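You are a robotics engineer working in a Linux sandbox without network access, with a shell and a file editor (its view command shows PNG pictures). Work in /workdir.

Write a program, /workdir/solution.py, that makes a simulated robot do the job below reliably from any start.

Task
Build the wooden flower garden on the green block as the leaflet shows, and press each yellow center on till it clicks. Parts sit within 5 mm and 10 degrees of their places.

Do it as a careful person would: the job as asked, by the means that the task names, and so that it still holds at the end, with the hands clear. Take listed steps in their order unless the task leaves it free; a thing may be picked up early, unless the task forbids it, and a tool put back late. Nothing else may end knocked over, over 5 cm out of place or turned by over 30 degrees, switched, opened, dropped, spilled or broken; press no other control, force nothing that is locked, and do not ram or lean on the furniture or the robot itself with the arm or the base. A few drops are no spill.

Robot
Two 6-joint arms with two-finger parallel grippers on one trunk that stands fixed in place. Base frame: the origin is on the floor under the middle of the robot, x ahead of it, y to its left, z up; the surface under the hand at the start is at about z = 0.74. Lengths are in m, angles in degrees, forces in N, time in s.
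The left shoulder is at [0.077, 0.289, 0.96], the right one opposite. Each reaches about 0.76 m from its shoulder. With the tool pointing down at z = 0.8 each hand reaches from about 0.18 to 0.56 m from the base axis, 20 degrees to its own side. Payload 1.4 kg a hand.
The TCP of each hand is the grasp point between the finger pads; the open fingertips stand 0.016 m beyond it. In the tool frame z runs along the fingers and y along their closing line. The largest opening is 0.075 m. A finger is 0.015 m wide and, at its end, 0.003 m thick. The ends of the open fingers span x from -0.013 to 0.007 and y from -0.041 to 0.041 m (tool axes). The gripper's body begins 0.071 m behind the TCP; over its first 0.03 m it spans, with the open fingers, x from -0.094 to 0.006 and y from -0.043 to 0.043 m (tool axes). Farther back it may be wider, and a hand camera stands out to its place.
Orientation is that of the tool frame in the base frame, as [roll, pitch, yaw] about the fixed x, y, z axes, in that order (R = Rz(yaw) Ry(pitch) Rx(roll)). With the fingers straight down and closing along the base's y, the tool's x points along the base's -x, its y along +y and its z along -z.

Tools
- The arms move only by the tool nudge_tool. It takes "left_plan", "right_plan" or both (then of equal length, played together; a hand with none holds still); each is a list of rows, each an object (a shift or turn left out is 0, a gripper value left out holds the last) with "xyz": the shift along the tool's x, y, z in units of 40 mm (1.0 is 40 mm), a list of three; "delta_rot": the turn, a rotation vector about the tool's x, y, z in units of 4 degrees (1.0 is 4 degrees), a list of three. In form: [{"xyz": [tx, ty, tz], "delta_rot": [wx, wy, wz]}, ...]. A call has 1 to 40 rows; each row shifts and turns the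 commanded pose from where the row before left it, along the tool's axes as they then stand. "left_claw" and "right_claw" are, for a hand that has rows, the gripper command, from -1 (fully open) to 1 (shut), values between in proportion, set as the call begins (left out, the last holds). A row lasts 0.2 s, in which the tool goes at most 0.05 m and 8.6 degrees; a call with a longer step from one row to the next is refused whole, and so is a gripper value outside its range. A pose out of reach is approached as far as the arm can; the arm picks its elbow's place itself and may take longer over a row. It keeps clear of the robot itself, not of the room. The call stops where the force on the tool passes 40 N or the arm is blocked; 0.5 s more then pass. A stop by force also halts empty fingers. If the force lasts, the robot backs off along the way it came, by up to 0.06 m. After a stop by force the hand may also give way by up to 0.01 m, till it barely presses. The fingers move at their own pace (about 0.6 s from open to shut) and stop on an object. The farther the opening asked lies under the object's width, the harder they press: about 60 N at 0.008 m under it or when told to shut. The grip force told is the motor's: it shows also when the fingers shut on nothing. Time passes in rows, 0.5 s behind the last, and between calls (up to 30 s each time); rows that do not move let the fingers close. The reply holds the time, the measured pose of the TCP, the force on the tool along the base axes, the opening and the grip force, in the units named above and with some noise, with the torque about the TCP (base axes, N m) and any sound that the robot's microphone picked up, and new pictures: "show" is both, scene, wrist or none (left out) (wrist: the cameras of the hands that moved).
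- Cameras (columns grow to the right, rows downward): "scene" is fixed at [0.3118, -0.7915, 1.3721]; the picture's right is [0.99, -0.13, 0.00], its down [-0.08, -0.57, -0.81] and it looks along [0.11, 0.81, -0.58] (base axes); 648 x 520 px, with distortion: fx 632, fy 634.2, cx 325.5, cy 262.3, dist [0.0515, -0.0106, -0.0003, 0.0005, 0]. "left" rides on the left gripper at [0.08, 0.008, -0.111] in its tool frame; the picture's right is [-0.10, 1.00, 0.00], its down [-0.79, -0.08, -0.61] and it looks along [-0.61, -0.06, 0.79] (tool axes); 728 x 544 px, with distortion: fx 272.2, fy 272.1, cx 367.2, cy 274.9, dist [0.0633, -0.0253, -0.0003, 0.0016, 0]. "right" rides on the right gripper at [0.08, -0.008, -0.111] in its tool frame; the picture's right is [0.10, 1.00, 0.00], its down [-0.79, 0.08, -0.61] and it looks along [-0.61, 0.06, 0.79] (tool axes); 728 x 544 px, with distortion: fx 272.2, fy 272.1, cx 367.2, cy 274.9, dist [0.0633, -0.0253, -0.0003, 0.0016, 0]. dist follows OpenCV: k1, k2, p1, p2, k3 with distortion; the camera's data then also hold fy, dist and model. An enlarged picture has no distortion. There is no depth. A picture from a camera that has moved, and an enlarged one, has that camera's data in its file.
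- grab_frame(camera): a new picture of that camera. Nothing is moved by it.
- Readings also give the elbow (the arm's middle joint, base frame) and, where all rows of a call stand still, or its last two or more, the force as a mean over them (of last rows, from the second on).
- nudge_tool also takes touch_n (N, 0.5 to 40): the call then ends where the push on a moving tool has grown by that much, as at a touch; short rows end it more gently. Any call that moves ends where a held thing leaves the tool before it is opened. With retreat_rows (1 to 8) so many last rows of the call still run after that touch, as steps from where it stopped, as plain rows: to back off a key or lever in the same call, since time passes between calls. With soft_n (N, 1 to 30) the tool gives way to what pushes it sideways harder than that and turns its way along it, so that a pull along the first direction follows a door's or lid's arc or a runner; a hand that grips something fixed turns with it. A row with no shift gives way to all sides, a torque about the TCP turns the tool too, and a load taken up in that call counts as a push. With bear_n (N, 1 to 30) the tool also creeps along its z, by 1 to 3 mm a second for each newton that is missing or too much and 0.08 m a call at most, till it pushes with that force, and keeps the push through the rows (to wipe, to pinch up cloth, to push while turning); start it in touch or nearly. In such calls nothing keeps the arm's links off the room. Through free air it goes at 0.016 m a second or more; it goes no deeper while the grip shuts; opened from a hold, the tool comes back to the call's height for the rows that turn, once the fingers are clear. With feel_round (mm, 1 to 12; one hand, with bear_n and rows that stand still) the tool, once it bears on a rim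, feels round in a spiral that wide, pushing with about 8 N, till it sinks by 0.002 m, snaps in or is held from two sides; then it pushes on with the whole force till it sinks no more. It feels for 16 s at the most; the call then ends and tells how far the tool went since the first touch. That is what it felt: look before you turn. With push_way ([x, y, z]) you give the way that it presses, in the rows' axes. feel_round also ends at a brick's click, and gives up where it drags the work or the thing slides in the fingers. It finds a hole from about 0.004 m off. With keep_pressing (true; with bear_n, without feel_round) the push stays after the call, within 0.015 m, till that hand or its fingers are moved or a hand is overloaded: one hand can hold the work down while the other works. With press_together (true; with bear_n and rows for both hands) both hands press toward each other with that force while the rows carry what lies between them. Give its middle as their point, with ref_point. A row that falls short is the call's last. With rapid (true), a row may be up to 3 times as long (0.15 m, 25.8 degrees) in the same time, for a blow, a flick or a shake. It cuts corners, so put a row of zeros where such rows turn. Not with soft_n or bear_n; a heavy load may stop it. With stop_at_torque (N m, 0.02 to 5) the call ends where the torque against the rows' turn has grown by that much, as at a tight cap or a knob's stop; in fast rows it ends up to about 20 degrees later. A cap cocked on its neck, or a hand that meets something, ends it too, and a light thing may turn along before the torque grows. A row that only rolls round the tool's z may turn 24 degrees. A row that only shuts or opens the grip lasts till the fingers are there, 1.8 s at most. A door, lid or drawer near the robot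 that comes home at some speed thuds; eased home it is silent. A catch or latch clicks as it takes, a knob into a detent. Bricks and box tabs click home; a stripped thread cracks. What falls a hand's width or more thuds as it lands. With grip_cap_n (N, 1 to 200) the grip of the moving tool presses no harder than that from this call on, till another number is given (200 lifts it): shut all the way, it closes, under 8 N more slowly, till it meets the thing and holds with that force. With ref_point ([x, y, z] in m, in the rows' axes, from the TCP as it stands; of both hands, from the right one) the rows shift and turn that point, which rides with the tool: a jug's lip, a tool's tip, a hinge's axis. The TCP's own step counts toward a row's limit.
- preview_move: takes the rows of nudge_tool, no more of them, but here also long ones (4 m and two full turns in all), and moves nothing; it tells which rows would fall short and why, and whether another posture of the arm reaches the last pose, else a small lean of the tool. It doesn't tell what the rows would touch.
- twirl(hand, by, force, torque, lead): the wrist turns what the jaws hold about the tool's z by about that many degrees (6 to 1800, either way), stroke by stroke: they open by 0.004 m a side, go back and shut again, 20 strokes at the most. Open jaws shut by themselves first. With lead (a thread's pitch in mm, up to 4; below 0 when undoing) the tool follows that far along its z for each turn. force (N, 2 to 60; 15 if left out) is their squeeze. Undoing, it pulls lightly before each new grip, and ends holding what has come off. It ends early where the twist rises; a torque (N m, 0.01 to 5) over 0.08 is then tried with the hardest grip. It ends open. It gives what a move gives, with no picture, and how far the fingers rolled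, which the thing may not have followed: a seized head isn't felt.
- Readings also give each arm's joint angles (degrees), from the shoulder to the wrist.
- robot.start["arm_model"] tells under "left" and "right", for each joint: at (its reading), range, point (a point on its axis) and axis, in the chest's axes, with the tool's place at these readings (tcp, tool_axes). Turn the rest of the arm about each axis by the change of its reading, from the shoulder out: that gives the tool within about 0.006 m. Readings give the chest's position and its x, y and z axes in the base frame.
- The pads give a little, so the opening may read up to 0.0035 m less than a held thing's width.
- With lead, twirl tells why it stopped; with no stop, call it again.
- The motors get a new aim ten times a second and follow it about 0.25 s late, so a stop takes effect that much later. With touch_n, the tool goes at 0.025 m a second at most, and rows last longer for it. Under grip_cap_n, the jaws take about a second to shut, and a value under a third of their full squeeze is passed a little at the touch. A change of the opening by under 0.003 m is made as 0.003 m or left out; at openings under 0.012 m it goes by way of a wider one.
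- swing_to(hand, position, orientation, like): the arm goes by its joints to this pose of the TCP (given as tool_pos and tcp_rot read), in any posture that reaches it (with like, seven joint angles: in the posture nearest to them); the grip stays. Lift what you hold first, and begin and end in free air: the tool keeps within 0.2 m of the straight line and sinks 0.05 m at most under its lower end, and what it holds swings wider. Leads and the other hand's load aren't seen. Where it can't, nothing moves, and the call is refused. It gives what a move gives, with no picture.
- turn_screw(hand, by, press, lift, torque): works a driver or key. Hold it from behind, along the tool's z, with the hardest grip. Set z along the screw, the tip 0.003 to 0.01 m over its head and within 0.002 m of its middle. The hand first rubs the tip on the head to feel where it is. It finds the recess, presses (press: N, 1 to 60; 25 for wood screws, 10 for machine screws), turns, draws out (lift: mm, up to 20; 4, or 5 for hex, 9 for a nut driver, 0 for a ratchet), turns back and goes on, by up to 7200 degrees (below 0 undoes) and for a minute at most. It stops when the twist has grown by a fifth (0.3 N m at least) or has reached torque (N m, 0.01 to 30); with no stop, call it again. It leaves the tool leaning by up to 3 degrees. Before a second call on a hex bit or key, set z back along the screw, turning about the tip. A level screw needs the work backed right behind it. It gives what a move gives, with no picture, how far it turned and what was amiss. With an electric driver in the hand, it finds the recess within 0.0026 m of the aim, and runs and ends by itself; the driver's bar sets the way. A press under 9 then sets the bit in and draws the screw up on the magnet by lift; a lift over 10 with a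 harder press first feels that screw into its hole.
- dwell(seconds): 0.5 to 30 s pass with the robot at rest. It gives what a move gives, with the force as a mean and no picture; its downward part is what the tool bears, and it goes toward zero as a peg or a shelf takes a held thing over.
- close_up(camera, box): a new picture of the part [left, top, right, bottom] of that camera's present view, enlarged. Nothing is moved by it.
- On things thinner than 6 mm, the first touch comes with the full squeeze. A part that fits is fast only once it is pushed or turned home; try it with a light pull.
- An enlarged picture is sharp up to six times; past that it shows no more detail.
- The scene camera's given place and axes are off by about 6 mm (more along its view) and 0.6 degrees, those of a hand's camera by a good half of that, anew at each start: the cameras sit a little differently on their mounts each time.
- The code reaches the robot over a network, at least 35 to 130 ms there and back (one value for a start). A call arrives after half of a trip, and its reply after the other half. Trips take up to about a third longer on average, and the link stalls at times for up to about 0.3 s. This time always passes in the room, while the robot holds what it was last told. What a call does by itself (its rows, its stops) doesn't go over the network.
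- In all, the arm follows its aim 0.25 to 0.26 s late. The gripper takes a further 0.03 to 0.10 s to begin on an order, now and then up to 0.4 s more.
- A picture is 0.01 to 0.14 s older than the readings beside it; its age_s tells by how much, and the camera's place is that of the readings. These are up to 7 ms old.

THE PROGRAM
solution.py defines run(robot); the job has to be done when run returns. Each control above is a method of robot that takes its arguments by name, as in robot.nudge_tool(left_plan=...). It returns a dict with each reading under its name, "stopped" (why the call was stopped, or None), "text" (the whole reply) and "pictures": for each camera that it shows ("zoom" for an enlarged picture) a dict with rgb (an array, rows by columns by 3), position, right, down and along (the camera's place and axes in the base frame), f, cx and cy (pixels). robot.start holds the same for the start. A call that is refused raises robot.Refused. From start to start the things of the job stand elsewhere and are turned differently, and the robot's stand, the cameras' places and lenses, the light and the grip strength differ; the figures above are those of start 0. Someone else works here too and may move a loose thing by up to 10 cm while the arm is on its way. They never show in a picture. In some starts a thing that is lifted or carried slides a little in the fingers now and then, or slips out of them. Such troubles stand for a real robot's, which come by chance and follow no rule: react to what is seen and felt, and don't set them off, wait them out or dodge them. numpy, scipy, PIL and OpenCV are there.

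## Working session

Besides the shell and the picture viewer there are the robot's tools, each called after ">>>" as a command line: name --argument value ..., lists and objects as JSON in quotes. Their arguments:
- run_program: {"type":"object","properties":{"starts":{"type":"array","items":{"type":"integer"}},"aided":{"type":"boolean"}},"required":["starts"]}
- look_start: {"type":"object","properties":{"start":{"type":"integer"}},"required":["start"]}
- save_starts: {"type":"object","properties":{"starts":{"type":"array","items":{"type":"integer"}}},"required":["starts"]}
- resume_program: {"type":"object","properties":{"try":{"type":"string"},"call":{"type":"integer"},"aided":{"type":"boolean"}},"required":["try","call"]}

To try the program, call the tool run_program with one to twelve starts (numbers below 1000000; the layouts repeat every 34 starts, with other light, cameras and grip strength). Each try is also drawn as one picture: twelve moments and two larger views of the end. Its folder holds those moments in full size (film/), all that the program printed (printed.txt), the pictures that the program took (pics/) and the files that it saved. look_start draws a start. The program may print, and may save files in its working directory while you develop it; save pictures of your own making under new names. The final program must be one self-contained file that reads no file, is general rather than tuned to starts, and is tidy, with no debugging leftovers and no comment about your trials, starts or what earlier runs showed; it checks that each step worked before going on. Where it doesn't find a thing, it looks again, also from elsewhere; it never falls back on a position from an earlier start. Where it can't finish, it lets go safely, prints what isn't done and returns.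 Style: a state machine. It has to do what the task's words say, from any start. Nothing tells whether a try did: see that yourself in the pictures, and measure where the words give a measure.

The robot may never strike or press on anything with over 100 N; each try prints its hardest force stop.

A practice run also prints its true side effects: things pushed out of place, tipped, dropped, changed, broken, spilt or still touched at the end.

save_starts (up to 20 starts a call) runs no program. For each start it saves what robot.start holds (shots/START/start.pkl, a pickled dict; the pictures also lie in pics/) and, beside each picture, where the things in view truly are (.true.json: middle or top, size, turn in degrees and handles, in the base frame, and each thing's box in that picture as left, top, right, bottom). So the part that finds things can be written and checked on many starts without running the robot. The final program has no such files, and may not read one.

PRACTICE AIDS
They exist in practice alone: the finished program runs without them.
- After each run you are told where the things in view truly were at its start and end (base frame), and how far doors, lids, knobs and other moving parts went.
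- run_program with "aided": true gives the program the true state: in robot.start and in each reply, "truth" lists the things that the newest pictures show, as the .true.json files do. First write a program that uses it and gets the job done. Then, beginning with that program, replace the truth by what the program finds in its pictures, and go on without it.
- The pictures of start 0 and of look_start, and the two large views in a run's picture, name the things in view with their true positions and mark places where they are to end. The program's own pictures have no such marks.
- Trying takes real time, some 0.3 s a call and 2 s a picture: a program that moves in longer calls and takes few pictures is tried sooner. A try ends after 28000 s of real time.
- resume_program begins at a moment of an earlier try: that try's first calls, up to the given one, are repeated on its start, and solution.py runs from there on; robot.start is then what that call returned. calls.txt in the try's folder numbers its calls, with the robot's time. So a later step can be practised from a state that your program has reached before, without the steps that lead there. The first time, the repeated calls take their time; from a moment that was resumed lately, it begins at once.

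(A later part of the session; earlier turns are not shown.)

```bash
cd /workdir; cat src/g_sight.py src/i_crew.py
```

```text
# --------------------------------------------------------------------------
# Seeing: keeping the belief in step with the pictures
# --------------------------------------------------------------------------

SEARCH_GRID = np.stack(np.meshgrid(np.arange(0.14, 0.76, CELL), np.arange(-0.66, 0.46, CELL), 0, indexing='ij'),
                       -1)[:, :, 0]


def peaks(answers, least, apart):
    """The cells of the highest few answers."""
    for _ in range(4):
        row, column = np.unravel_index(answers.argmax(), answers.shape)
        if answers[row, column] < least:
            return
        yield row, column
        cv2.circle(answers, (int(column), int(row)), int(apart / CELL) + 2, 0, -1)


class Hand(Arm):
    """An arm with its camera, whose true mount is found from how the fingers show."""

    def __init__(self, robot, belief, name):
        super().__init__(robot, belief, name)
        picture = Picture(robot.start['pictures'][name])
        self.camera, self.has_bearings = Frame(belief), False
        self.mishaps = []  # tool poses at which something went wrong
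        self.dice = np.random.default_rng(0)
        self.camera.put(self, inv(self.told) @ picture.told, spread(3, 0.35))
        guess, cov, _ = belief.relation(self.camera, self)
        palm = Shape('dark', [box((-99, 9), (-70, 70), (-100, -42))])
        fit = Fit(picture, finger_shape(round(self.opening / MM), False), guess, cov, [(palm, guess)])
        if fit.support > 0.5:
            belief.learn(self.camera, self, fit)

    @property
    def shape(self):
        return finger_shape(round(self.opening / MM), True)


class View:
    """One picture of a hand's camera, held against the believed things."""

    def __init__(self, hand, data, things):
        self.hand, self.picture, self.things = hand, Picture(data), things
        self.belief, self.camera = hand.belief, hand.camera

    def screens(self, thing):
        back, lawn = inv(self.camera.world()), self.things[0]
        others = [(self.hand.shape, self.hand.world()), *solids(self.things, thing)]
        others += [(HOLES, lawn.world())] * (thing.kind.colour == 'green' and lawn.found)
        return [(shape, back @ T) for shape, T in others]

    def sees(self, points, screens):
        """Which points of the camera's frame are in the picture and behind no screen."""
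        free = self.picture.shows(self.picture.project(points)) & (points[:, 2] > 0.02)
        for screen, place in screens:
            back = inv(place)
            free[free] = ~screen.hides(back[:3, 3], apply(back, points[free]), 0.5 * MM)
        return free

    def filled(self, thing, T=None):
        """The share of a thing that is in sight, and the share of that which shows its colour."""
        T = inv(self.camera.world()) @ thing.world() if T is None else T
        points = apply(T, thing.shape.core(thing.kind.colour))
        free = self.sees(points + unit(points) * -4 * MM, self.screens(thing))
        if not free.any():
            return 0.0, 0.0
        columns, rows = np.int32(self.picture.project(points[free]) + 0.5).T
        return free.mean(), self.picture.mask(thing.kind.colour)[rows, columns].mean()

    def fit(self, thing, restarts=0, start=None, least=None):
        """The best fit of a thing near where it is believed to be, or near a start.  None if it is poor."""
        guess, cov, _ = self.belief.relation(self.camera, thing)
        scope = None if start is None else spread(3 + 40 * thing.shape.radius, 4)
        screens, dice = self.screens(thing), self.hand.dice
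        best = Fit(self.picture, thing.shape, guess, cov, screens, start, scope)
        for attempt in range(restarts):
            if best.support > 0.96:
                break
            if start is None and (attempt % 3 != 1 or best.support < 0.25):
                around, scatter, scope = guess, cov * (attempt > 0), cov / 6
            elif best.support > 0.25:
                around, scatter, scope = best.T, best.cov * 100, best.cov * 400
            else:
                break
            around = around @ twist_pose(dice.multivariate_normal(np.zeros(6), scatter))
            best = max(best, Fit(self.picture, thing.shape, guess, cov, screens, around, scope),
                       key=lambda fit: fit.count)
        change = pose_twist(inv(guess) @ best.T)
        least = (least or thing.kind.support) - thing.kind.dots * (self.picture.f > 500)
        return best if best.support > least and best.count >= 9 and change @ inv(cov) @ change < 45 else None

    def observe(self, thing, restarts=0, start=None):
        return self.accept(thing, self.fit(thing, restarts, start))

    def glance(self, thing):
        """Let a fit move a thing's estimate, but leave the last word to a closer view."""
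        fit = self.fit(thing, 6)
        if fit:
            self.belief.learn(self.camera, thing, fit, for_good=False)
        return fit

    def accept(self, thing, fit):
        """Learn from a fit, if there is one.  A large correction is fitted anew before it counts."""
        if fit and norm(pose_twist(inv(fit.guess) @ fit.T)[3:5]) > 1.5 * DEG:
            self.belief.learn(self.camera, thing, fit, for_good=False)
            fit = self.fit(thing, 6, fit.T) or fit
        if fit:
            self.belief.learn(self.camera, thing, fit)
            thing.eyes.append(self.camera.world()[:3, 3])
        return fit

    def track(self, thing):
        """Observe a loose thing where it was, or else close by."""
        fit = self.observe(thing)
        if not fit and self.filled(thing)[0] > 0.4:
            cov = self.belief.cov.copy()
            thing.stir(6, 8)
            fit = self.fit(thing, 6, least=thing.kind.support + 0.1)
            if not (fit and self.merit(thing, fit) > 0 and self.accept(thing, fit)):
                self.belief.cov, fit = cov, None
        return fit

    def guesses(self, thing):
        """Sets of rival poses on the table where a thing's colour has the form of its footprint."""
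        picture, back = self.picture, inv(self.camera.world())
        mask = np.float32(picture.mask(thing.kind.colour))
        for other in self.things:
            if other.found and other is not thing and other.kind.colour == thing.kind.colour:
                pixels = picture.project(apply(back @ other.world(), other.shape.points))
                for lump in other.shape.lumps:
                    cv2.fillConvexPoly(mask, cv2.convexHull(np.int32(np.clip(pixels[lump], -3000, 3000))), 0)
        ground = SEARCH_GRID.copy()
        for block in self.things[:2]:
            if block.found and thing.fallen:
                over = np.abs(apply(inv(block.world()), SEARCH_GRID + TABLE * UP)) < block.shape.points.max(0)
                ground[over[..., 0] & over[..., 1], 2] = -block.shape.points[:, 2].min()
        for rest in thing.rests:
            grid = apply(back, ground + rest.height * UP)
            above = cv2.remap(mask, np.float32(picture.project(grid)), None, cv2.INTER_LINEAR) * (grid[..., 2] > 0.03)
            answers = np.array([cv2.filter2D(above, -1, rest.stamp(yaw), borderType=cv2.BORDER_CONSTANT)
                                for yaw in rest.yaws])
            for cell in peaks(answers.max(0), 0.42 if thing.name != 'holder' else 0.3, rest.reach):
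                yaw = rest.yaws[answers[:, cell[0], cell[1]].argmax()]
                yield [pose(ground[cell], rot_z(yaw + turn)) @ rest.T for turn in rest.rival_turns]

    def merit(self, thing, fit):
        """How well the picture bears a fit out.  The holder is known best by the stems that stand in it."""
        stems = [other.name for other in self.things if other.packed and 'stem' in other.name]
        if not fit or thing.name != 'holder' or not stems:
            return fit.count * fit.support if fit else 0
        posts = [(*HOLDER_PLACES[name], z) for name in stems for z in range(6, 50, 4)]
        pixels = self.picture.project(apply(fit.T, np.array(posts) * MM))
        columns, rows = np.int32(pixels[self.picture.shows(pixels)] + 0.5).T
        return fit.count * (self.picture.mask('green')[rows, columns].sum() / len(posts) - 0.3)

    def find(self, thing):
        """Search for a thing, and for how it lies.  Where the picture leaves that open, it stands upright."""
        back, holder = inv(self.camera.world()), self.things[1]
        if thing.packed and holder.found:
            thing.put(holder, at_mm(*HOLDER_PLACES[thing.name], -HOLE_DEPTH), np.zeros((6, 6)))
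            thing.stir()
            if self.track(thing):
                return True
        finds = []
        for T in itertools.chain([thing.world()] * thing.found, *self.guesses(thing)):
            thing.lay(T)
            fit = self.fit(thing, 3, back @ T)
            if self.merit(thing, fit) > 0:
                sight, coloured = self.filled(thing, fit.T)
                if sight > 0.6 and coloured > thing.kind.support - 0.15:
                    finds.append((-self.merit(thing, fit) - 6 * (thing.upright and not thing.fallen), T, fit.T))
        for _, T, start in sorted(finds, key=COST):
            thing.lay(T)
            if self.observe(thing, 0, start):
                return True
        return False

    def take_bearings(self, lawn):
        """The lawn block tells how far off a hand's readings are.  False if this picture cannot be trusted."""
        if not lawn.found:
            return self.find(lawn)
        if self.accept(lawn, self.fit(lawn, 2, least=0.58 if self.hand.has_bearings else None)):
            return True
        if self.hand.has_bearings and self.filled(lawn)[0] < 0.5:
            return True
        for rivals in self.guesses(lawn):
            T = min(rivals, key=lambda T: abs(wrap(yaw_of(T) - yaw_of(lawn.world()))))
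            start = inv(self.camera.world()) @ T
            for _ in range(2):
                if self.observe(lawn, 3, start):
                    return True
                self.hand.doubt(ARM_DOUBT / 10)
                lawn.doubt(spread([40, 40, 0], [0, 0, 15]))
        return False

    def review(self):
        """Check every thing that is not in a hand or in its place, and search for the missing."""
        if not self.take_bearings(self.things[0]):
            return
        self.hand.has_bearings = True
        loose = [thing for thing in self.things[1:] if not thing.placed and not isinstance(thing.parent, Hand)]
        for thing in loose:
            if thing.found and not self.track(thing):
                sight, coloured = self.filled(thing)
                if sight > 0.6 and coloured < 0.3 or sight > 0.8 and not (thing.certain and thing.upright):
                    thing.forget()
        for thing in loose:
            if not thing.found:
                self.find(thing)

# --------------------------------------------------------------------------
# What a hand can do
# --------------------------------------------------------------------------

IN_FINGERS = spread([2, 0.3, 2], [0.8, 2.5, 0.8])


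class Setback(Exception):
    """Something did not go as planned."""


class Worker(Hand):
    """A hand that moves, looks and grips among the things."""

    def __init__(self, robot, belief, name, things):
        super().__init__(robot, belief, name)
        self.things, self.load, self.parked = things, None, False

    @property
    def holding(self):
        return self.squeeze > 10 and self.opening > 2 * MM

    def reach(self, T):
        q = self.posture(T)
        if q is None or leeway(q) < -2 * DEG:
            raise Setback('out of reach')
        return q

    def move(self, path, stride, free=True, **options):
        self.parked, self.burden = False, np.zeros(6)
        done = self.follow(path, stride, free, **options)
        if self.load and not self.holding:
            raise Setback(f'the {self.load.name} has slipped out of the fingers')
        if not done:
            raise Setback('the hand ran into something')

    def travel(self, goal, opening=None, **options):
        """Go to a posture over everything, and set the opening on the way."""
        if self.adrift:
            self.adrift = False
            self.resync()
        space, gape = room_for(self.load, self.things), opening or self.opening
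        path = space.route(self, goal, gape, 16 * MM) or space.route(self, goal, gape, 9 * MM)
        if not path:
            raise Setback('there is no free way')
        self.move(path, 0.04, **options, **(self.claw(opening) if opening else {}))

    def park(self):
        if not self.parked:
            self.travel(inverse(pose([0.26, -0.38 * self.side, 1.04], tool_turn(0, 15 * DEG)), self.side))
            self.parked = True

    def glide(self, T, stride=0.02, free=False, **options):
        """Go straight to a true pose nearby."""
        here = self.world()
        step = pose_twist(inv(here) @ T)
        shares = np.linspace(0, 1, int(max(norm(step[:3]) / 0.025, norm(step[3:]) / (6 * DEG))) + 2)[1:]
        self.move([self.reach(between(here, T, share)) for share in shares], stride, free, **options)

    def lift(self, height, **options):
        self.glide(shifted(self.world(), height * UP), **options)

    def withdraw(self):
        """Rise in one plain row, which also works after a stop and close to the trunk."""
        for ahead in (0, 0.02):
            if self.send([shifted(self.aim, [ahead, 0, 0.035])], 1):
                break
        self.burden = np.zeros(6)

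    def settle(self, T, above):
        """Come down on T from a pose above it, every joint with a run-up, which makes it stop true."""
        near = self.reach(T)
        run_up = self.reach(above) - near
        self.move([near + np.copysign(np.maximum(np.abs(run_up), 0.6 * DEG), run_up)], 0.02)
        self.move([near], 0.005)

    def bear(self, T, force, **options):
        """Stay at T and push the held part with a force, by leading each joint as its softness needs."""
        torques = push_torques(self.q, self.side, self.load.local[:3, 3], force)
        friction = self.lag.mean(0) + np.tanh(torques / 0.5) * (self.lag[1] - self.lag[0]) / 2
        self.burden = -torques
        target = forward(self.reach(T) + friction + torques / STIFFNESS, self.side)
        step = pose_twist(inv(self.aim) @ target)
        rows = int(max(norm(step[:3]) / 0.005, norm(step[3:]) / (2 * DEG))) + 1
        return self.send([between(self.aim, target, (k + 1) / rows) for k in range(rows)], 1, **options)

    def claw(self, opening):
        return {self.name + '_claw': 1 - 2 * opening / FULL_OPENING}

    def fingers(self, opening, **options):
        self.send([], 4, **self.claw(opening), **options)

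    def view(self):
        """The picture that came with the last move, else a new one."""
        pictures = self.reply['pictures']
        if self.name not in pictures:
            pictures.update(self.robot.grab_frame(camera=self.name)['pictures'])
        return View(self, pictures[self.name], self.things)

    def close_up(self, wide, points):
        """An enlarged view of some points of the base frame."""
        picture = wide.picture
        pixels = picture.project(apply(inv(self.camera.world()), points))
        size = np.array([picture.width, picture.height])
        half = size * np.clip(((np.ptp(pixels, axis=0) + 24) / size).max(), 1 / 6, 0.6) / 2
        middle = np.clip((pixels.min(0) + pixels.max(0)) / 2, half, size - half)
        box = np.r_[middle - half, middle + half].round().astype(int).tolist()
        view = View(self, self.robot.close_up(camera=self.name, box=box)['pictures']['zoom'], self.things)
        self.told = view.picture.told @ inv(picture.told) @ self.told
        self.arrive(inverse(self.told, self.side))
        return view

    def see_load(self, view, share=1.0):
        """Fit the held part.  It is taken to have slid only if that explains the picture clearly better."""
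        self.loosen(0.1)
        still, cov = view.fit(self.load, 3), self.belief.cov.copy()
        self.loosen(share)
        slid = view.fit(self.load, 18, least=0.85 if self.load.name == 'fence' else None)
        if still and not (slid and slid.count > 1.1 * still.count + 2):
            self.belief.cov = cov
            return view.accept(self.load, still)
        return view.accept(self.load, slid)

    def loosen(self, share=1.0):
        """Allow for the held part having slid between the pads."""
        lever = carry(inv(pose(PAD * UP)) @ self.load.local)
        swivel = carry(pose(-apply(inv(self.load.local), PAD * UP)))[:, 5] * self.load.kind.swivel * DEG
        self.load.doubt((lever @ IN_FINGERS @ lever.T + np.outer(swivel, swivel)) * share ** 2)
```

```bash
cd /workdir; cat src/h_plan.py
```

```text
# --------------------------------------------------------------------------
# Planning: grips, ways through the air, and spots to set a part down between
# --------------------------------------------------------------------------

PAD, HOVER, ARM_RADIUS = 10 * MM, 45 * MM, 55 * MM
LEANS = np.array([-34, -26, -17, -8, 0, 8, 15, 22, 29, 35, 41, 48, 54]) * DEG
STEEP_LEANS = np.array([-127, -108, -90, -72, -56, -48, -41, 63, 72, 90, 108, 142]) * DEG
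PRESS_FORCE = 30
RELAY_COST = 4.0

Way = collections.namedtuple('Way', 'cost hand grip T')
Haul = collections.namedtuple('Haul', 'cost part hand grip spot')


class Grip:
    """The tool's pose T in a part's frame, for a part that lies at a pose of its own."""

    def __init__(self, hold, lean, shape, lying):
        pads, heading, width, cost = hold
        turn, tilt = tool_turn(heading * DEG, lean), np.copysign(tilt_of(lying), lean)
        tilt *= abs(tilt) > 45 * DEG
        height = (np.array(pads) - shape.points / MM) @ lying[2, :3]
        dip = 6 * np.cos(lean - tilt) + 5.5 * abs(np.sin(lean - tilt))  # of the fingertips' corner, in mm
        rise = dip - min(6, height.max() - 2) if tilt else dip - 6
        self.T = pose((pads - rise * tool_turn(heading * DEG, tilt)[:, 2]) * MM - turn[:, 2] * PAD, turn)
        self.width, self.lean = width * MM, lean
        self.wide, self.slack = (min((width + more) * MM, FULL_OPENING) for more in (18 if cost < NEVER else 9, 9))


def equal_poses(thing, T):
    count = thing.kind.symmetry
    return [T @ pose(turn=rot_z(2 * np.pi * k / count)) for k in range(count)]


def nearest_equal(thing, T, wish):
    return min(equal_poses(thing, T), key=lambda same: norm(same - wish))


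class Space:
    """The room a hand has among some things, given as clouds of points.

    The leaflet leans back somewhere behind the parts and is not measured, so
    reaching past the far edge of the ground that they cover counts as a risk.
    """

    def __init__(self, clouds, ground):
        self.points = np.vstack([TRUNK, *clouds])
        self.tall = self.points[self.points[:, 2] > TABLE + 0.06]
        self.lanes = np.arange(-0.8, 0.8, 0.02)
        aside = np.maximum(np.abs(self.lanes[:, None] - ground[:, 1]) - 0.06, 0)
        self.edge = (ground[:, 0] - 0.3 * aside).max(1)

    def gap(self, shape, T, floor=0.0):
        return shape.gap(apply(inv(T), self.points[self.points[:, 2] > floor + 3 * MM] if floor else self.points))

    def arm_gap(self, hand, q):
        """How far the forearm and the wrist stay from the things."""
        joints, gaps = arm_chain(q, hand.side)[0], []
        for start, link in zip(joints[1:3], np.diff(joints[1:], axis=0)):
            shares = np.clip((self.tall - start) @ link / (link @ link), 0, 1)
            gaps.append(norm(self.tall - start - np.outer(shares, link), axis=1).min() - ARM_RADIUS)
        return min(gaps)

    def overreach(self, shape, T):
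        x, y, z = apply(T, shape.corners).T
        return max((x - np.interp(y, self.lanes, self.edge) - 0.35 * (z - TABLE)).max(), 0)

    def cost(self, hand, T, opening, rise, force=0, floor=TABLE):
        """How awkward it is to come straight down to T from that far above, and to press there."""
        shape, error = finger_shape(round(opening / MM), True), hand.told @ inv(hand.world())
        heights = apply(T, shape.corners)[:, 2] - floor
        if heights.min() < 0.5 * MM:
            return NEVER
        if leeway(inverse(error @ T, hand.side)) < 0:
            return NEVER
        postures = [hand.posture(shifted(T, up * UP), 1) for up in (0, rise)]
        room = min(map(leeway, postures))
        if room < 3 * DEG:
            return NEVER
        strain = 0
        if force:  # the command has to lead the hand; if by too much, the arm counts as blocked
            postures += [postures[0] + push_torques(postures[0], hand.side, 2 * PAD * UP, -force * UP) / STIFFNESS]
            room = min(room, leeway(postures[-1]) + 6 * DEG)
            lead = pose_twist(inv(forward(postures[0], hand.side)) @ forward(postures[-1], hand.side))
            strain = (max(norm(lead[3:]) - 22 * DEG, 0) / (4 * DEG)) ** 2
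        gap = min(body_gap(shape, forward(q, hand.side)) for q in postures)
        if gap < 2 * MM or room < 3 * DEG:
            return NEVER
        gap = min(gap, heights[shape.corners[:, 2] < 0].min(), self.arm_gap(hand, postures[0]),
                  *(self.gap(shape, shifted(T, up * UP), floor) for up in np.linspace(0, 1.5 * rise, 4)))
        if gap < 2 * MM:
            return NEVER
        twisted = (postures[0][4] - np.pi / 2) ** 2 + 0.2 * postures[0][5] ** 2
        wary = sum(3 * np.exp(-norm((mishap - T) * [5, 5, 5, 25]) ** 2 / 4) for mishap in hand.mishaps)
        blind = 6 * (self.gap(SIGHTLINE, shifted(T, (rise - 0.02) * UP)) < 0)
        return (6 * np.exp(-room / (9 * DEG)) + 8 * np.exp(-gap / (5 * MM)) + twisted + wary + blind + strain
                + (self.overreach(shape, T) / (20 * MM)) ** 2)

    def best(self, hand, part, T, grip, step=None):
        """The handiest way among a part's poses that look the same as T: on the table, or at a step's goal."""
        floor = TABLE if part.packed or part.placed else apply(T, part.shape.points)[:, 2].min()
        how = (grip.slack, step.depth + 0.02, step.force) if step else (grip.wide, HOVER, 0, floor)

        def cost(same):
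            if not part.placed:
                return self.cost(hand, same @ grip.T, *how)
            turned = (same @ at_mm(yaw=part.spin * share) @ grip.T for share in (0.5, 1))
            return self.cost(hand, same @ grip.T, *how) + sum(self.cost(hand, at, grip.slack, HOVER) for at in turned)

        return min((Way(cost(same), hand, grip, same) for same in equal_poses(part, T)), key=COST)

    def route(self, hand, goal, opening, berth):
        """Postures that lead to the goal posture, giving all things a berth if the two ends allow it; or None."""
        error, fingers, load = inv(hand.told) @ hand.world(), finger_shape(round(opening / MM), True), hand.load
        bodies = [(fingers, error)] + ([(load.shape, error @ load.local)] if load else [])

        def room(q):
            T = forward(q, hand.side)
            gap = min(min(self.gap(shape, T @ at), apply(T @ at, shape.corners)[:, 2].min() - TABLE)
                      for shape, at in bodies)
            gap = min(gap, self.arm_gap(hand, q) + 0.008, body_gap(fingers, T) + 0.008)
            return gap, self.overreach(fingers, T @ error)

        def leg(a, b, ends):
            start, end = forward(a, hand.side), forward(b, hand.side)
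            length = norm(start[:3, 3] - end[:3, 3]) + 0.12 * np.abs(a - b).max()
            risk = 0.0
            for q in np.linspace(a, b, int(length / 0.012) + 3)[1:]:
                gap, over = room(q)
                place = forward(q, hand.side)[:3, 3]
                least = min(berth, *(near - 0.002 + 0.1 * norm(place - at) for at, near, _ in ends))
                if gap < least:
                    return NEVER
                risk = max(risk, 8 * (0.03 - gap) * (least == berth), 8 * (over - max(far for *_, far in ends)))
            return length + risk

        def stations(q):
            T = forward(q, hand.side)
            inward = unit((shoulder(hand.side) - T[:3, 3]) * [1, 1, 0])
            shifts = [up * UP + back * inward for up in (0.04, 0.09, 0.14, 0.19, 0.25, 0.31) for back in (0, 0.06, 0.14)
                      if back < up] + [[0.04, 0, up] for up in (0.04, 0.09, 0.14, 0.19) if T[0, 3] < 0.3]
            raised, level = [], pose(T[:3, 3], tool_turn(np.arctan2(-T[0, 1], T[1, 1]), 10 * DEG))
            for shift in shifts:
                options = (inverse(shifted(start, shift), hand.side) for start in (T, level))
                raised += [station for station in options if leeway(station) > 2 * DEG][:1]
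            return [q] + raised

        ends = [(forward(q, hand.side)[:3, 3], *room(q)) for q in (hand.q, goal)]
        outs, ins = ([(leg(station, q, ends) if station is not q else 0, station) for station in stations(q)]
                     for q in (hand.q, goal))
        best, path = NEVER, None
        for (out, a), (back, b) in sorted(itertools.product(outs, ins), key=lambda pair: pair[0][0] + pair[1][0]):
            if out + back + 0.12 * np.abs(a - b).max() < best:
                cost = out + back + leg(a, b, ends)
                if cost < best:
                    best, path = cost, [a] * (a is not hand.q) + [b] * (b is not goal) + [goal]
        return path


class Step:
    """One part of the leaflet: its kind, what it goes onto, where (mm), and how deep (mm).

    Once a part is on, the verdict on how it sits is 'good', 'askew', or None until it has been seen.
    """

    def __init__(self, name, base, place, depth):
        self.name, self.base, self.seat, self.depth = name, base, at_mm(*place), depth * MM
        self.gates = [(self.depth, 2 if base.name == 'lawn' else 1)]  # heights where it may stick, and tries at each
        self.gates += [(42 * MM, 6)] * (name == 'leaf')  # the shoulder below the stem's thin tip
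        self.force = PRESS_FORCE * (name == 'center')
        self.gentle = base.name != 'lawn' and name != 'leaf'  # a miss shakes what is on the stem
        self.part, self.verdict, self.twist = None, None, 0.0
        self.hauls = self.fixes = self.searches = self.looks = self.doubts = 0

    def goal(self):
        return self.base.world() @ self.seat

    def play(self):
        """The covariance of where the part may lie once it is on."""
        if self.base.name == 'lawn':
            return spread([0.3, 0.3, 0.1], [1.5, 0.2, 0.2] if self.name == 'fence' else [2, 2, 0])
        return spread([0.3, 0.3, 0.2], [1, 1, 0 if self.name == 'center' else 12])


def leaflet(things):
    named = {thing.name: thing for thing in things}
    lawn, stems = named['lawn'], [(named[size + ' stem'], STEM_HEIGHTS[size]) for size in ('short', 'middling', 'long')]
    return [Step('fence', lawn, (*FENCE_SLOT, -HOLE_DEPTH), HOLE_DEPTH),
            Step('toadstool', lawn, (*TOADSTOOL_HOLE, -HOLE_DEPTH), HOLE_DEPTH),
            *(Step(size + ' stem', lawn, (*STEM_HOLES[size], -HOLE_DEPTH), HOLE_DEPTH)
              for size in ('long', 'middling', 'short')),
            *(Step('leaf', stem, (0, 0, height - 60), 60) for stem, height in stems),
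            *(Step(colour + ' blossom', stem, (0, 0, height - 18), 18)
              for colour, (stem, height) in zip(('pink', 'red', 'purple'), stems)),
            *(Step('center', stem, (0, 0, height - 9), 9) for stem, height in stems)]


def room_for(part, things, done=(), onto=None):
    """The space among all things but the part, as it is now or as it will be when some steps are done.

    What is on the stem that the part is on or goes onto is no hindrance.
    Until the holder is found, its stems may be anywhere.
    """
    found = [thing for thing in things if thing.found and not isinstance(thing.parent, Hand)]
    ground = np.vstack([[0.42, 0, TABLE], *(apply(thing.world(), thing.shape.corners) for thing in found)])
    onto = part.parent if part and part.placed else onto
    below = [thing for thing in found if onto not in (None, things[0]) and thing.parent is onto]
    clouds = [thing.cloud() for thing in found if thing not in (part, *below) and not (done and thing.packed)]
    goals = {things[0].name: things[0].world()}
    for step in done:
        goals[step.name] = goals[step.base.name] @ step.seat
        if step.base is not onto:
            clouds.append(apply(goals[step.name], KINDS[step.name].shape.cloud))
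    if not things[1].found and any(thing.packed for thing in things):
        clouds.append(SEARCH_GRID[::8, ::8].reshape(-1, 3) + (TABLE + 0.18) * UP)
    return Space(clouds, ground)


def ways(space, hands, part, T, step=None):
    """For every hand and grip, the best way to come down on a part at T, or to put it on at a step's goal."""
    leans = LEANS if part.upright else np.r_[LEANS, STEEP_LEANS]
    holds = [hold for hold in part.kind.holds if hold.cost < NEVER or not part.upright]
    for hand, hold, lean in itertools.product(hands, holds, leans):
        way = space.best(hand, part, T, Grip(hold, lean, part.shape, part.world()), step)
        poor_view = ((lean - 8 * DEG) / (20 * DEG)) ** 2 + 6 * (not -20 * DEG < lean < 45 * DEG)
        poor_view += 10 * ('stem' in part.name and lean < -30 * DEG)  # its foot would be out of sight
        yield way._replace(cost=way.cost + (poor_view + hold.cost) * bool(step))


def spots(part, things, rest):
    """Poses for a part to rest at on the table, clear of the things but amid them, the most central and roomy first."""
    found = [thing for thing in things if thing.found]
    hull = ConvexHull(np.vstack([apply(thing.world(), thing.shape.corners)[:, :2] for thing in found]))
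    others = cKDTree(np.vstack([thing.cloud()[:, :2] for thing in found if thing is not part]))
    grid = SEARCH_GRID[::10, :440:10].reshape(-1, 3)[:, :2]
    inside = -(grid @ hull.equations[:, :2].T + hull.equations[:, 2]).max(1)
    room = others.query(grid)[0] - min(part.shape.radius, 0.035)
    cost = norm(grid - [0.36, -0.04], axis=1) - 3 * np.minimum(room, 0.045) - 3 * np.minimum(inside, 0.02)
    places = [grid[k] for k in np.argsort(cost) if room[k] > 0.015 and inside[k] > 0][:14]
    for place, yaw in itertools.product(places, np.arange(0, 360 / rest.symmetry, 22.5) * DEG):
        T = pose([*place, 0], rot_z(yaw)) @ rest.T
        if others.query(apply(T, part.shape.cloud)[:, :2])[0].min() > 0.015:
            yield T


def suits(T, part, way):
    """Whether a grip keeps the hand off the table when the part lies at T."""
    corners = apply(way.grip.T, finger_shape(round(way.grip.wide / MM), True).corners)
    return way.cost < NEVER and any(apply(same, corners)[:, 2].min() > TABLE for same in equal_poses(part, T))


def settled(T):
    """Where a part comes to rest that is set down at T: from a moderate tilt it rocks upright."""
    return pose([*T[:2, 3], TABLE], rot_z(yaw_of(T))) if 15 * DEG < tilt_of(T) < 30 * DEG else T


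def relay(part, picks, places, now, later, things, limit):
    """The cheapest haul under a limit to a spot, by one of the picks now and then by one of the places' grips."""
    best, picks, places = Haul(limit, part, None, None, None), sorted(picks, key=COST), sorted(places, key=COST)
    for rest in part.kind.rests[:1] if part.upright else part.rests:
        firsts = [way for way in picks if suits(rest.T, part, way)][:3]
        seconds = [way for way in places if suits(settled(rest.T), part, way)][:3]
        for T in spots(part, things, rest):
            if not (firsts and seconds) or best.cost < firsts[0].cost + seconds[0].cost + RELAY_COST + 0.5:
                break
            first = min((way._replace(cost=way.cost + now.best(way.hand, part, T, way.grip).cost) for way in firsts),
                        key=COST)
            if first.cost + RELAY_COST < best.cost:
                second = min(way.cost + later.best(way.hand, part, settled(T), way.grip).cost for way in seconds)
                best = min(best, Haul(first.cost + second + RELAY_COST, part, first.hand, first.grip, T), key=COST)
    return best if best.hand else None


def plan(step, part, hands, things):
    """The cheapest haul: straight to the part's place, or to a spot where it can be gripped anew."""
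    space = room_for(part, things)
    picks = list(ways(space, hands, part, part.handy()))
    places = list(ways(room_for(part, things, onto=step.base), hands, part, step.goal(), step))
    best = min((Haul(pick.cost + place.cost, part, pick.hand, pick.grip, None) for pick, place in zip(picks, places)),
               key=COST)
    return relay(part, picks, places, space, space, things, best.cost) or best


def plan_straightening(part, hands, things):
    """The cheapest grip by which to turn a part that is on."""
    way = min(ways(room_for(part, things), hands, part, part.world()), key=COST)
    return Haul(way.cost, part, way.hand, way.grip, None)


def plan_ahead(steps, part, hands, things):
    """A haul that gets a part out from behind the flowers before they stand, if that pays."""
    last = max(number for number, step in enumerate(steps) if step.name == part.name)
    now, later = room_for(part, things), room_for(part, things, steps[:last])
    picks, hemmed = (list(ways(space, hands, part, part.world())) for space in (now, later))
    if min(hemmed, key=COST).cost < min(picks, key=COST).cost + 2.5:
        return None
    stem = next(step for step in steps if step.name == steps[last].base.name)
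    there = room_for(part, things, steps[:last], steps[last].base)
    places = ways(there, hands, part, stem.goal() @ steps[last].seat, steps[last])
    return relay(part, picks, places, now, later, things, NEVER)


def clear_share(eye, points, colour, others):
    """The share of some points of a colour that an eye can make out among other solids."""
    hidden = np.zeros(len(points), bool)
    for shape, T in others:
        hidden |= shape.hides(apply(inv(T), eye), apply(inv(T), points), 2 * MM, colour)
    return 1 - hidden.mean()


def in_view(hand, T, thing):
    """The share of a thing that the camera can make out from a pose of the tool."""
    marks = apply(thing.world(), thing.shape.core(thing.kind.colour))
    return clear_share(apply(T, hand.camera.local[:3, 3]), marks, thing.kind.colour, solids(hand.things, thing))


def sight_poses(hand, step, T):
    """Tool poses above and beside T, best first, that show both the held part's foot and the mouth that it is at."""
    part, space = hand.load, room_for(hand.load, hand.things)
    others = solids(hand.things, part, step.base)
    around = box((-4, 4), (-4, 4), (-3, 3)) * MM
    mouth = apply(step.goal(), around + step.depth * UP)
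    axes = np.array([np.cross(T[:3, 1], UP), T[:3, 1], UP])
    poses = []
    for offset in np.array(list(itertools.product((0, 14, 28), (0, -16, 16), (14, 28)))) * MM:
        tool = shifted(T, offset @ axes)
        eye, held = apply(tool, hand.camera.local[:3, 3]), tool @ part.local
        clear = 2 * clear_share(eye, mouth, step.base.kind.colour, others + [(part.shape, held), (hand.shape, tool)])
        clear += clear_share(eye, apply(held, around), part.kind.colour, solids(hand.things, part))
        cost = min(space.cost(hand, tool, hand.opening, 0), NEVER) / 2 - 8 * clear + norm(offset) / (15 * MM)
        if cost < NEVER / 4 and space.gap(part.shape, held) > 6 * MM:
            poses.append((cost, tool))
    return [tool for _, tool in sorted(poses, key=COST)]


def vantages(hands, thing, things):
    """Hands and tool poses, best first, from which the camera looks at a thing from near by."""
    space, middle = room_for(None, things), apply(thing.world(), thing.shape.middle)
    poses = []
    for hand, heading, up, (back, lean) in itertools.product(hands, np.arange(-80, 81, 40) * DEG, (0.06, 0.1, 0.15),
                                                             ((0.3, 12), (-0.3, -12), (0.9, 12), (0.8, 28))):
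        T = pose(middle + up * UP + rot_z(heading) @ [-back * up, 0, 0], tool_turn(heading, lean * DEG))
        cost = space.cost(hand, T, FULL_OPENING, 0.02)
        if cost < NEVER and space.gap(hand.shape, T) > 0.015:
            far = up * np.hypot(1, back) / 0.05 + 2 * (lean < 0)
            poses.append((cost / 2 - 6 * in_view(hand, T, thing) + far + hand.parked, hand, T))
    return [(hand, T) for _, hand, T in sorted(poses, key=COST)]
```

```bash
cd /workdir; sed -n 1,290p src/j_machine.py
```

```text
# --------------------------------------------------------------------------
# The state machine
# --------------------------------------------------------------------------

NAMES = ('lawn', 'holder', 'long stem', 'middling stem', 'short stem', 'fence', 'pink blossom', 'purple blossom',
         'red blossom', 'toadstool', 'leaf', 'leaf', 'leaf', 'center', 'center', 'center')

PATIENCE = 30  # setbacks

# After misses at a mouth the aim goes a little off: along the line of sight, where pictures are least sure, and across.
DITHER = np.array([(0, 0), (0, 0), (0.8, 0), (-0.8, 0), (0, 0.7), (0, -0.7), (1.5, 0), (-1.5, 0)]) * MM

# Where to look round from: the hand, its x and y, heading and lean.  The first round is always made.
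FIRST_ROUND = (('right', 0.24, -0.14, 0, 10), ('right', 0.24, -0.26, 0, 0), ('right', 0.36, -0.32, 20, 0),
               ('right', 0.36, -0.20, -40, 10), ('right', 0.44, -0.20, 0, 10),
               ('left', 0.24, -0.02, 0, 10), ('left', 0.36, 0.04, -20, 10), ('left', 0.36, 0.28, -80, 0))
SECOND_ROUND = (('left', 0.36, 0.22, 40, 0), ('left', 0.28, 0.28, -80, 0), ('left', 0.24, 0.04, 0, 0),
                ('right', 0.44, -0.26, 0, 20), ('right', 0.40, -0.26, -60, 30), ('right', 0.32, -0.44, 40, 0))


class Gardener:
    """Each state is a method that does its piece of work, checks it, and returns the next state."""

    def __init__(self, robot):
        belief = Belief()
        self.refusal = robot.Refused
        self.things = [Thing(belief, name) for name in NAMES]
        self.lawn, self.holder, self.steps = *self.things[:2], leaflet(self.things)
        self.hands = {name: Worker(robot, belief, name, self.things) for name in ('right', 'left')}
        self.hand, self.step, self.haul, self.part = self.hands['right'], self.steps[0], None, None
        self.target = np.eye(4)  # the tool pose that the hand is bound for
        self.origin = np.eye(4)  # where the held part was picked up
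        self.turn = 0.0  # which of the part's equal poses it is put on in
        self.aside = np.zeros(3)  # how far off its seat it is aimed
        self.tries = collections.Counter()  # at each gate
        self.sights = self.blind = self.setbacks = 0
        self.in_the_way, self.inspected, self.trouble = [], False, None

    def run(self, state):
        while state:
            try:
                state = state()
            except (Setback, self.refusal) as trouble:
                self.trouble, self.setbacks = str(trouble), self.setbacks + 1
                state = self.recover if self.setbacks < PATIENCE + 6 else None

    # Helpers

    def use(self, hand):
        """Only one hand works at a time; the other waits at its own side."""
        for other in self.hands.values():
            if other is not hand and not other.parked:
                self.hand = other
                other.park()
        self.hand = hand

    def able_hands(self):
        return [hand for hand in self.hands.values() if hand.has_bearings]

    def look_from(self, name, x, y, heading, lean):
        self.use(self.hands[name])
        T = pose([x, y, 0.99], tool_turn(heading * DEG, lean * DEG))
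        self.hand.travel(inverse(T, self.hand.side), show='wrist')
        self.hand.view().review()

    def look_at(self, thing, rank):
        """Take the camera to a thing, to the vantage of that rank.  False if there is none."""
        poses = vantages(self.able_hands(), thing, self.things)
        if poses:
            hand, T = poses[rank % len(poses)]
            self.use(hand)
            hand.travel(hand.reach(T), FULL_OPENING, show='wrist')
        return bool(poses)

    def study(self, thing):
        """Find out from near by whether and how a loose thing lies where it is believed to."""
        if self.look_at(thing, 2 * self.step.searches - 2):
            view = self.hand.view()
            view.review()
            if thing.found and not self.hand.close_up(view, apply(thing.world(), thing.shape.corners)).find(thing):
                thing.forget()

    def flower(self, step):
        """The done steps whose parts move when this step's part is touched: a stem and all that is on it."""
        root = step.part if step.base is self.lawn else step.base
        return [other for other in self.steps if other.part and root in (other.part, other.base)]

    def unsettle(self, step):
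        """Allow for a stem having toppled to another side of its hole, and for what is on it having turned."""
        for other in self.flower(step):
            turn = rot_z(yaw_of(other.part.local))
            other.part.put(other.base, other.seat @ pose(turn=turn), other.play())

    def glance(self, view, step):
        for other in self.flower(step):
            view.glance(other.part)

    def spun_fit(self, view, step):
        """The fit of a part that may have spun far round on its stem.  None unless enough of it shows."""
        part, yaw = step.part, yaw_of(step.part.local)

        def trial(spin, restarts):
            part.put(step.base, step.seat @ at_mm(yaw=yaw + spin), step.play() + spread([0, 0, 2], 0))
            fit = view.fit(part, restarts)
            sight, coloured = view.filled(part, fit.T) if fit else (0, 0)
            return fit if sight > 0.12 and coloured > 0.6 else None

        spins = np.arange(0, 360 // part.kind.symmetry, 20) * DEG
        return trial(0, 12) or trial(max(spins, key=lambda spin: view.merit(part, trial(spin, 3))), 12)

    def remedy(self, step):
        """The step by whose part an askew part is righted and the turn that this takes, or None for now.

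        A leaf under a blossom is out of reach.  So the blossom is turned to match it, and then both ride round
        with the stem when the center is turned.  Under its center, a blossom drags the stem part of the way.
        """
        flower = self.flower(step)
        if len(flower) < 3 or step is flower[0]:
            return step, -step.twist
        leaf, blossom, capped = *flower[1:3], len(flower) > 3
        twist = leaf.twist * (leaf.verdict == 'askew' or capped)
        apart = wrap(twist - blossom.twist, 60 * DEG)
        if abs(apart) > 5 * DEG or step is blossom and not twist:
            return blossom, apart * (1 + 0.6 * capped)
        return (flower[3], apart / 2 - twist) if capped else None

    def grasp_pose(self):
        part, grip = self.part, self.haul.grip
        way = room_for(part, self.things).best(self.hand, part, part.handy(), grip)
        self.target = way.T @ grip.T
        return self.target if way.cost < NEVER else None

    def tool_at(self, up):
        """Where the tool has to be for the held part to be so far above its goal."""
        goal = self.haul.spot if self.haul.spot is not None else self.step.goal()
        if self.haul.spot is not None:
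            return shifted(goal @ pose(turn=rot_z(self.turn)), up * UP) @ inv(self.part.local)
        return goal @ pose(up * UP + self.aside, rot_z(self.turn)) @ inv(self.part.local)

    def offset(self):
        """Where the held part's foot is from the seat that it is aimed at, along the seat's axes."""
        return apply(inv(self.step.goal()), self.part.world()[:3, 3]) - self.aside

    def meeting(self):
        """Points around the held part's foot and around the mouth that it goes to."""
        foot = self.part.shape.points[self.part.shape.points[:, 2] < 0.02]
        mouth = box((-9, 9), (-9, 9), (-20 * (self.step.base is not self.lawn), 0)) * MM + self.step.depth * UP
        return np.vstack([apply(self.part.world(), foot), apply(self.step.goal(), mouth)])

    def hover(self, gate, tolerances):
        """Come down to just over a gate, again and again until lined up.  False if something is in the way."""
        inner = gate < self.step.depth
        for allowed in np.array(tolerances) * MM + 0.3 * MM * inner:
            offset = self.offset()
            if norm(offset[:2]) < allowed and gate + 0.8 * MM < offset[2] < gate + 6.5 * MM:
                break
            self.hand.settle(self.tool_at(gate + 3.2 * MM), self.tool_at(gate + (10 if inner else 13) * MM))
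            if self.offset()[2] > gate + 10 * MM:
                return False
        return True

    def sink(self, height, slack=3.2 * MM):
        """Lower the held part to a height above its seat.  False if it does not get there."""
        self.hand.glide(self.tool_at(height), 0.004)
        return self.offset()[2] < max(height + slack, 6 * MM)

    def get_through(self, gate, tries):
        """Line up over a gate and sink through it, with a new aim after each miss."""
        heading = yaw_of(inv(self.step.goal()) @ self.hand.world())
        for _ in range(tries):
            self.aside = rot_z(heading)[:, :2] @ DITHER[self.tries[gate] % len(DITHER)]
            self.tries[gate] += 1
            if (self.hover(gate, (0.55, 0.55, 0.65, 0.8, 1.0, 1.3))
                    and (not self.step.gentle or self.sink(gate - 2.7 * MM, 1.9 * MM)) and self.sink(gate - 5.5 * MM)):
                return True
        return False

    def take_up(self, haul):
        self.haul, self.part, self.aside = haul, haul.part, np.zeros(3)
        self.sights = self.blind = 0
        self.tries.clear()
        return self.approach

    # States

    def survey(self):
        for vantage in FIRST_ROUND + SECOND_ROUND:
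            if vantage in FIRST_ROUND or not all(thing.found for thing in self.things):
                self.look_from(*vantage)
        self.in_the_way = [thing for thing in self.things if thing.name in {step.name for step in self.steps[5:]}]
        return self.choose

    def prepare(self):
        """Move a part while it can still be reached, if the flowers would hem it in."""
        part = self.in_the_way.pop()
        haul = part.found and self.lawn.found and plan_ahead(self.steps, part, self.able_hands(), self.things)
        return self.take_up(haul) if haul else self.choose

    def choose(self):
        """See to the parts that are on, then take up the next step with the part and grip that suit it best."""
        unseen = [step for step in self.steps if step.part and not step.verdict and step.looks < 4]
        askew = [step for step in self.steps if step.verdict == 'askew' and step.fixes < 7 and self.remedy(step)]
        undone = [step for step in self.steps if not step.part][:1]
        if self.setbacks >= PATIENCE:
            return self.finish
        if self.in_the_way:
            return self.prepare
        if unseen:
            self.step = max(unseen[::-1], key=lambda step: step.name == 'leaf')  # where a leaf shows, its flower does
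            return self.inspect
        if askew:
            askew[0].fixes += 1
            self.step, spin = self.remedy(askew[0])
            self.step.part.spin = np.clip(spin, -50 * DEG, 50 * DEG)
            haul = plan_straightening(self.step.part, self.able_hands(), self.things)
            return self.take_up(haul) if haul.cost < NEVER else self.choose
        if not undone and not self.inspected:
            self.inspected = True
            for step in self.steps:
                step.verdict, step.looks = None, 0
            return self.choose
        if not undone or undone[0].hauls >= 9 or undone[0].searches >= 4:
            return self.finish
        self.step = step = undone[0]
        step.hauls += 1
        hauls = [plan(step, thing, self.able_hands(), self.things) for thing in self.things
                 if thing.name == step.name and thing.found and not thing.placed]
        return self.take_up(min(hauls, key=COST)) if hauls and min(hauls, key=COST).cost < NEVER else self.search

    def search(self):
        """Look afresh at the step's parts, and everywhere for the missing.  They may have fallen over."""
        self.step.searches += 1
        sought = [thing for thing in self.things if thing.name == self.step.name and not thing.placed]
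        for thing in sought:
            if thing.found:
                self.study(thing)
            elif self.step.searches > 1:
                thing.lose()
        for vantage in FIRST_ROUND + SECOND_ROUND:
            if not all(thing.certain for thing in sought):
                self.look_from(*vantage)
        return self.choose

    def approach(self):
        """Hover over the part, or else where it shows well, and see exactly where it is now."""
        self.use(self.haul.hand)
        hand, part, T = self.hand, self.part, self.grasp_pose()
        if T is None:
            return self.choose
        T = shifted(T, HOVER * UP)
        if in_view(hand, T, part) < 0.5 and not part.placed:
            T = next((other for _, other in vantages([hand], part, self.things) if in_view(hand, other, part) > 0.7), T)
        hand.travel(hand.reach(T), self.haul.grip.wide, show='wrist')
        before, view = part.world(), hand.view()
        part.stir()
        view.review()
        if not part.found or norm(part.world()[:3, 3] - before[:3, 3]) > 0.02:
            return self.choose
        part.stir()
        if part.placed:
            self.unsettle(self.step)
            self.glance(view, self.step)
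        close = hand.close_up(view, apply(part.world(), part.shape.corners))
        if not (close.find(part) if part.fallen or not part.upright else close.observe(part, 12) or part.placed):
            part.forget()
            raise Setback(f'the {part.name} cannot be made out')
        return self.grip

    def grip(self):
        """Come down, see that the part still lies between the fingers, and shut them."""
        hand, part, grip, T = self.hand, self.part, self.haul.grip, self.grasp_pose()
        if T is None:
            return self.choose
        if norm((hand.world() - shifted(T, HOVER * UP)) * [1, 1, 1, 10]) > 0.5:
            hand.travel(hand.reach(shifted(T, HOVER * UP)))
        hand.glide(shifted(T, (HOVER - 8 * MM) * UP), free=True)
        for _ in range(3):
            if norm((hand.world() - T)[:2, 3]) > 2 * MM:
                hand.settle(shifted(T, (HOVER - 8 * MM) * UP), shifted(T, HOVER * UP))
        hand.glide(T, 0.007)
        miss = (hand.world() - T)[:3, 3]
        if miss[2] > 1.5 * MM or norm(miss) > 3 * MM:
            hand.glide(shifted(T, -0.6 * miss), 0.004)
        view = hand.view()
        sight, coloured = view.filled(part)
        if not (view.observe(part, 3) or view.fit(part, least=0.35) or coloured > 0.5 or sight < 0.2 or part.placed):
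            part.forget()
            raise Setback(f'the {part.name} is no longer there')
        T = nearest_equal(part, part.handy(), T @ inv(grip.T)) @ grip.T
```

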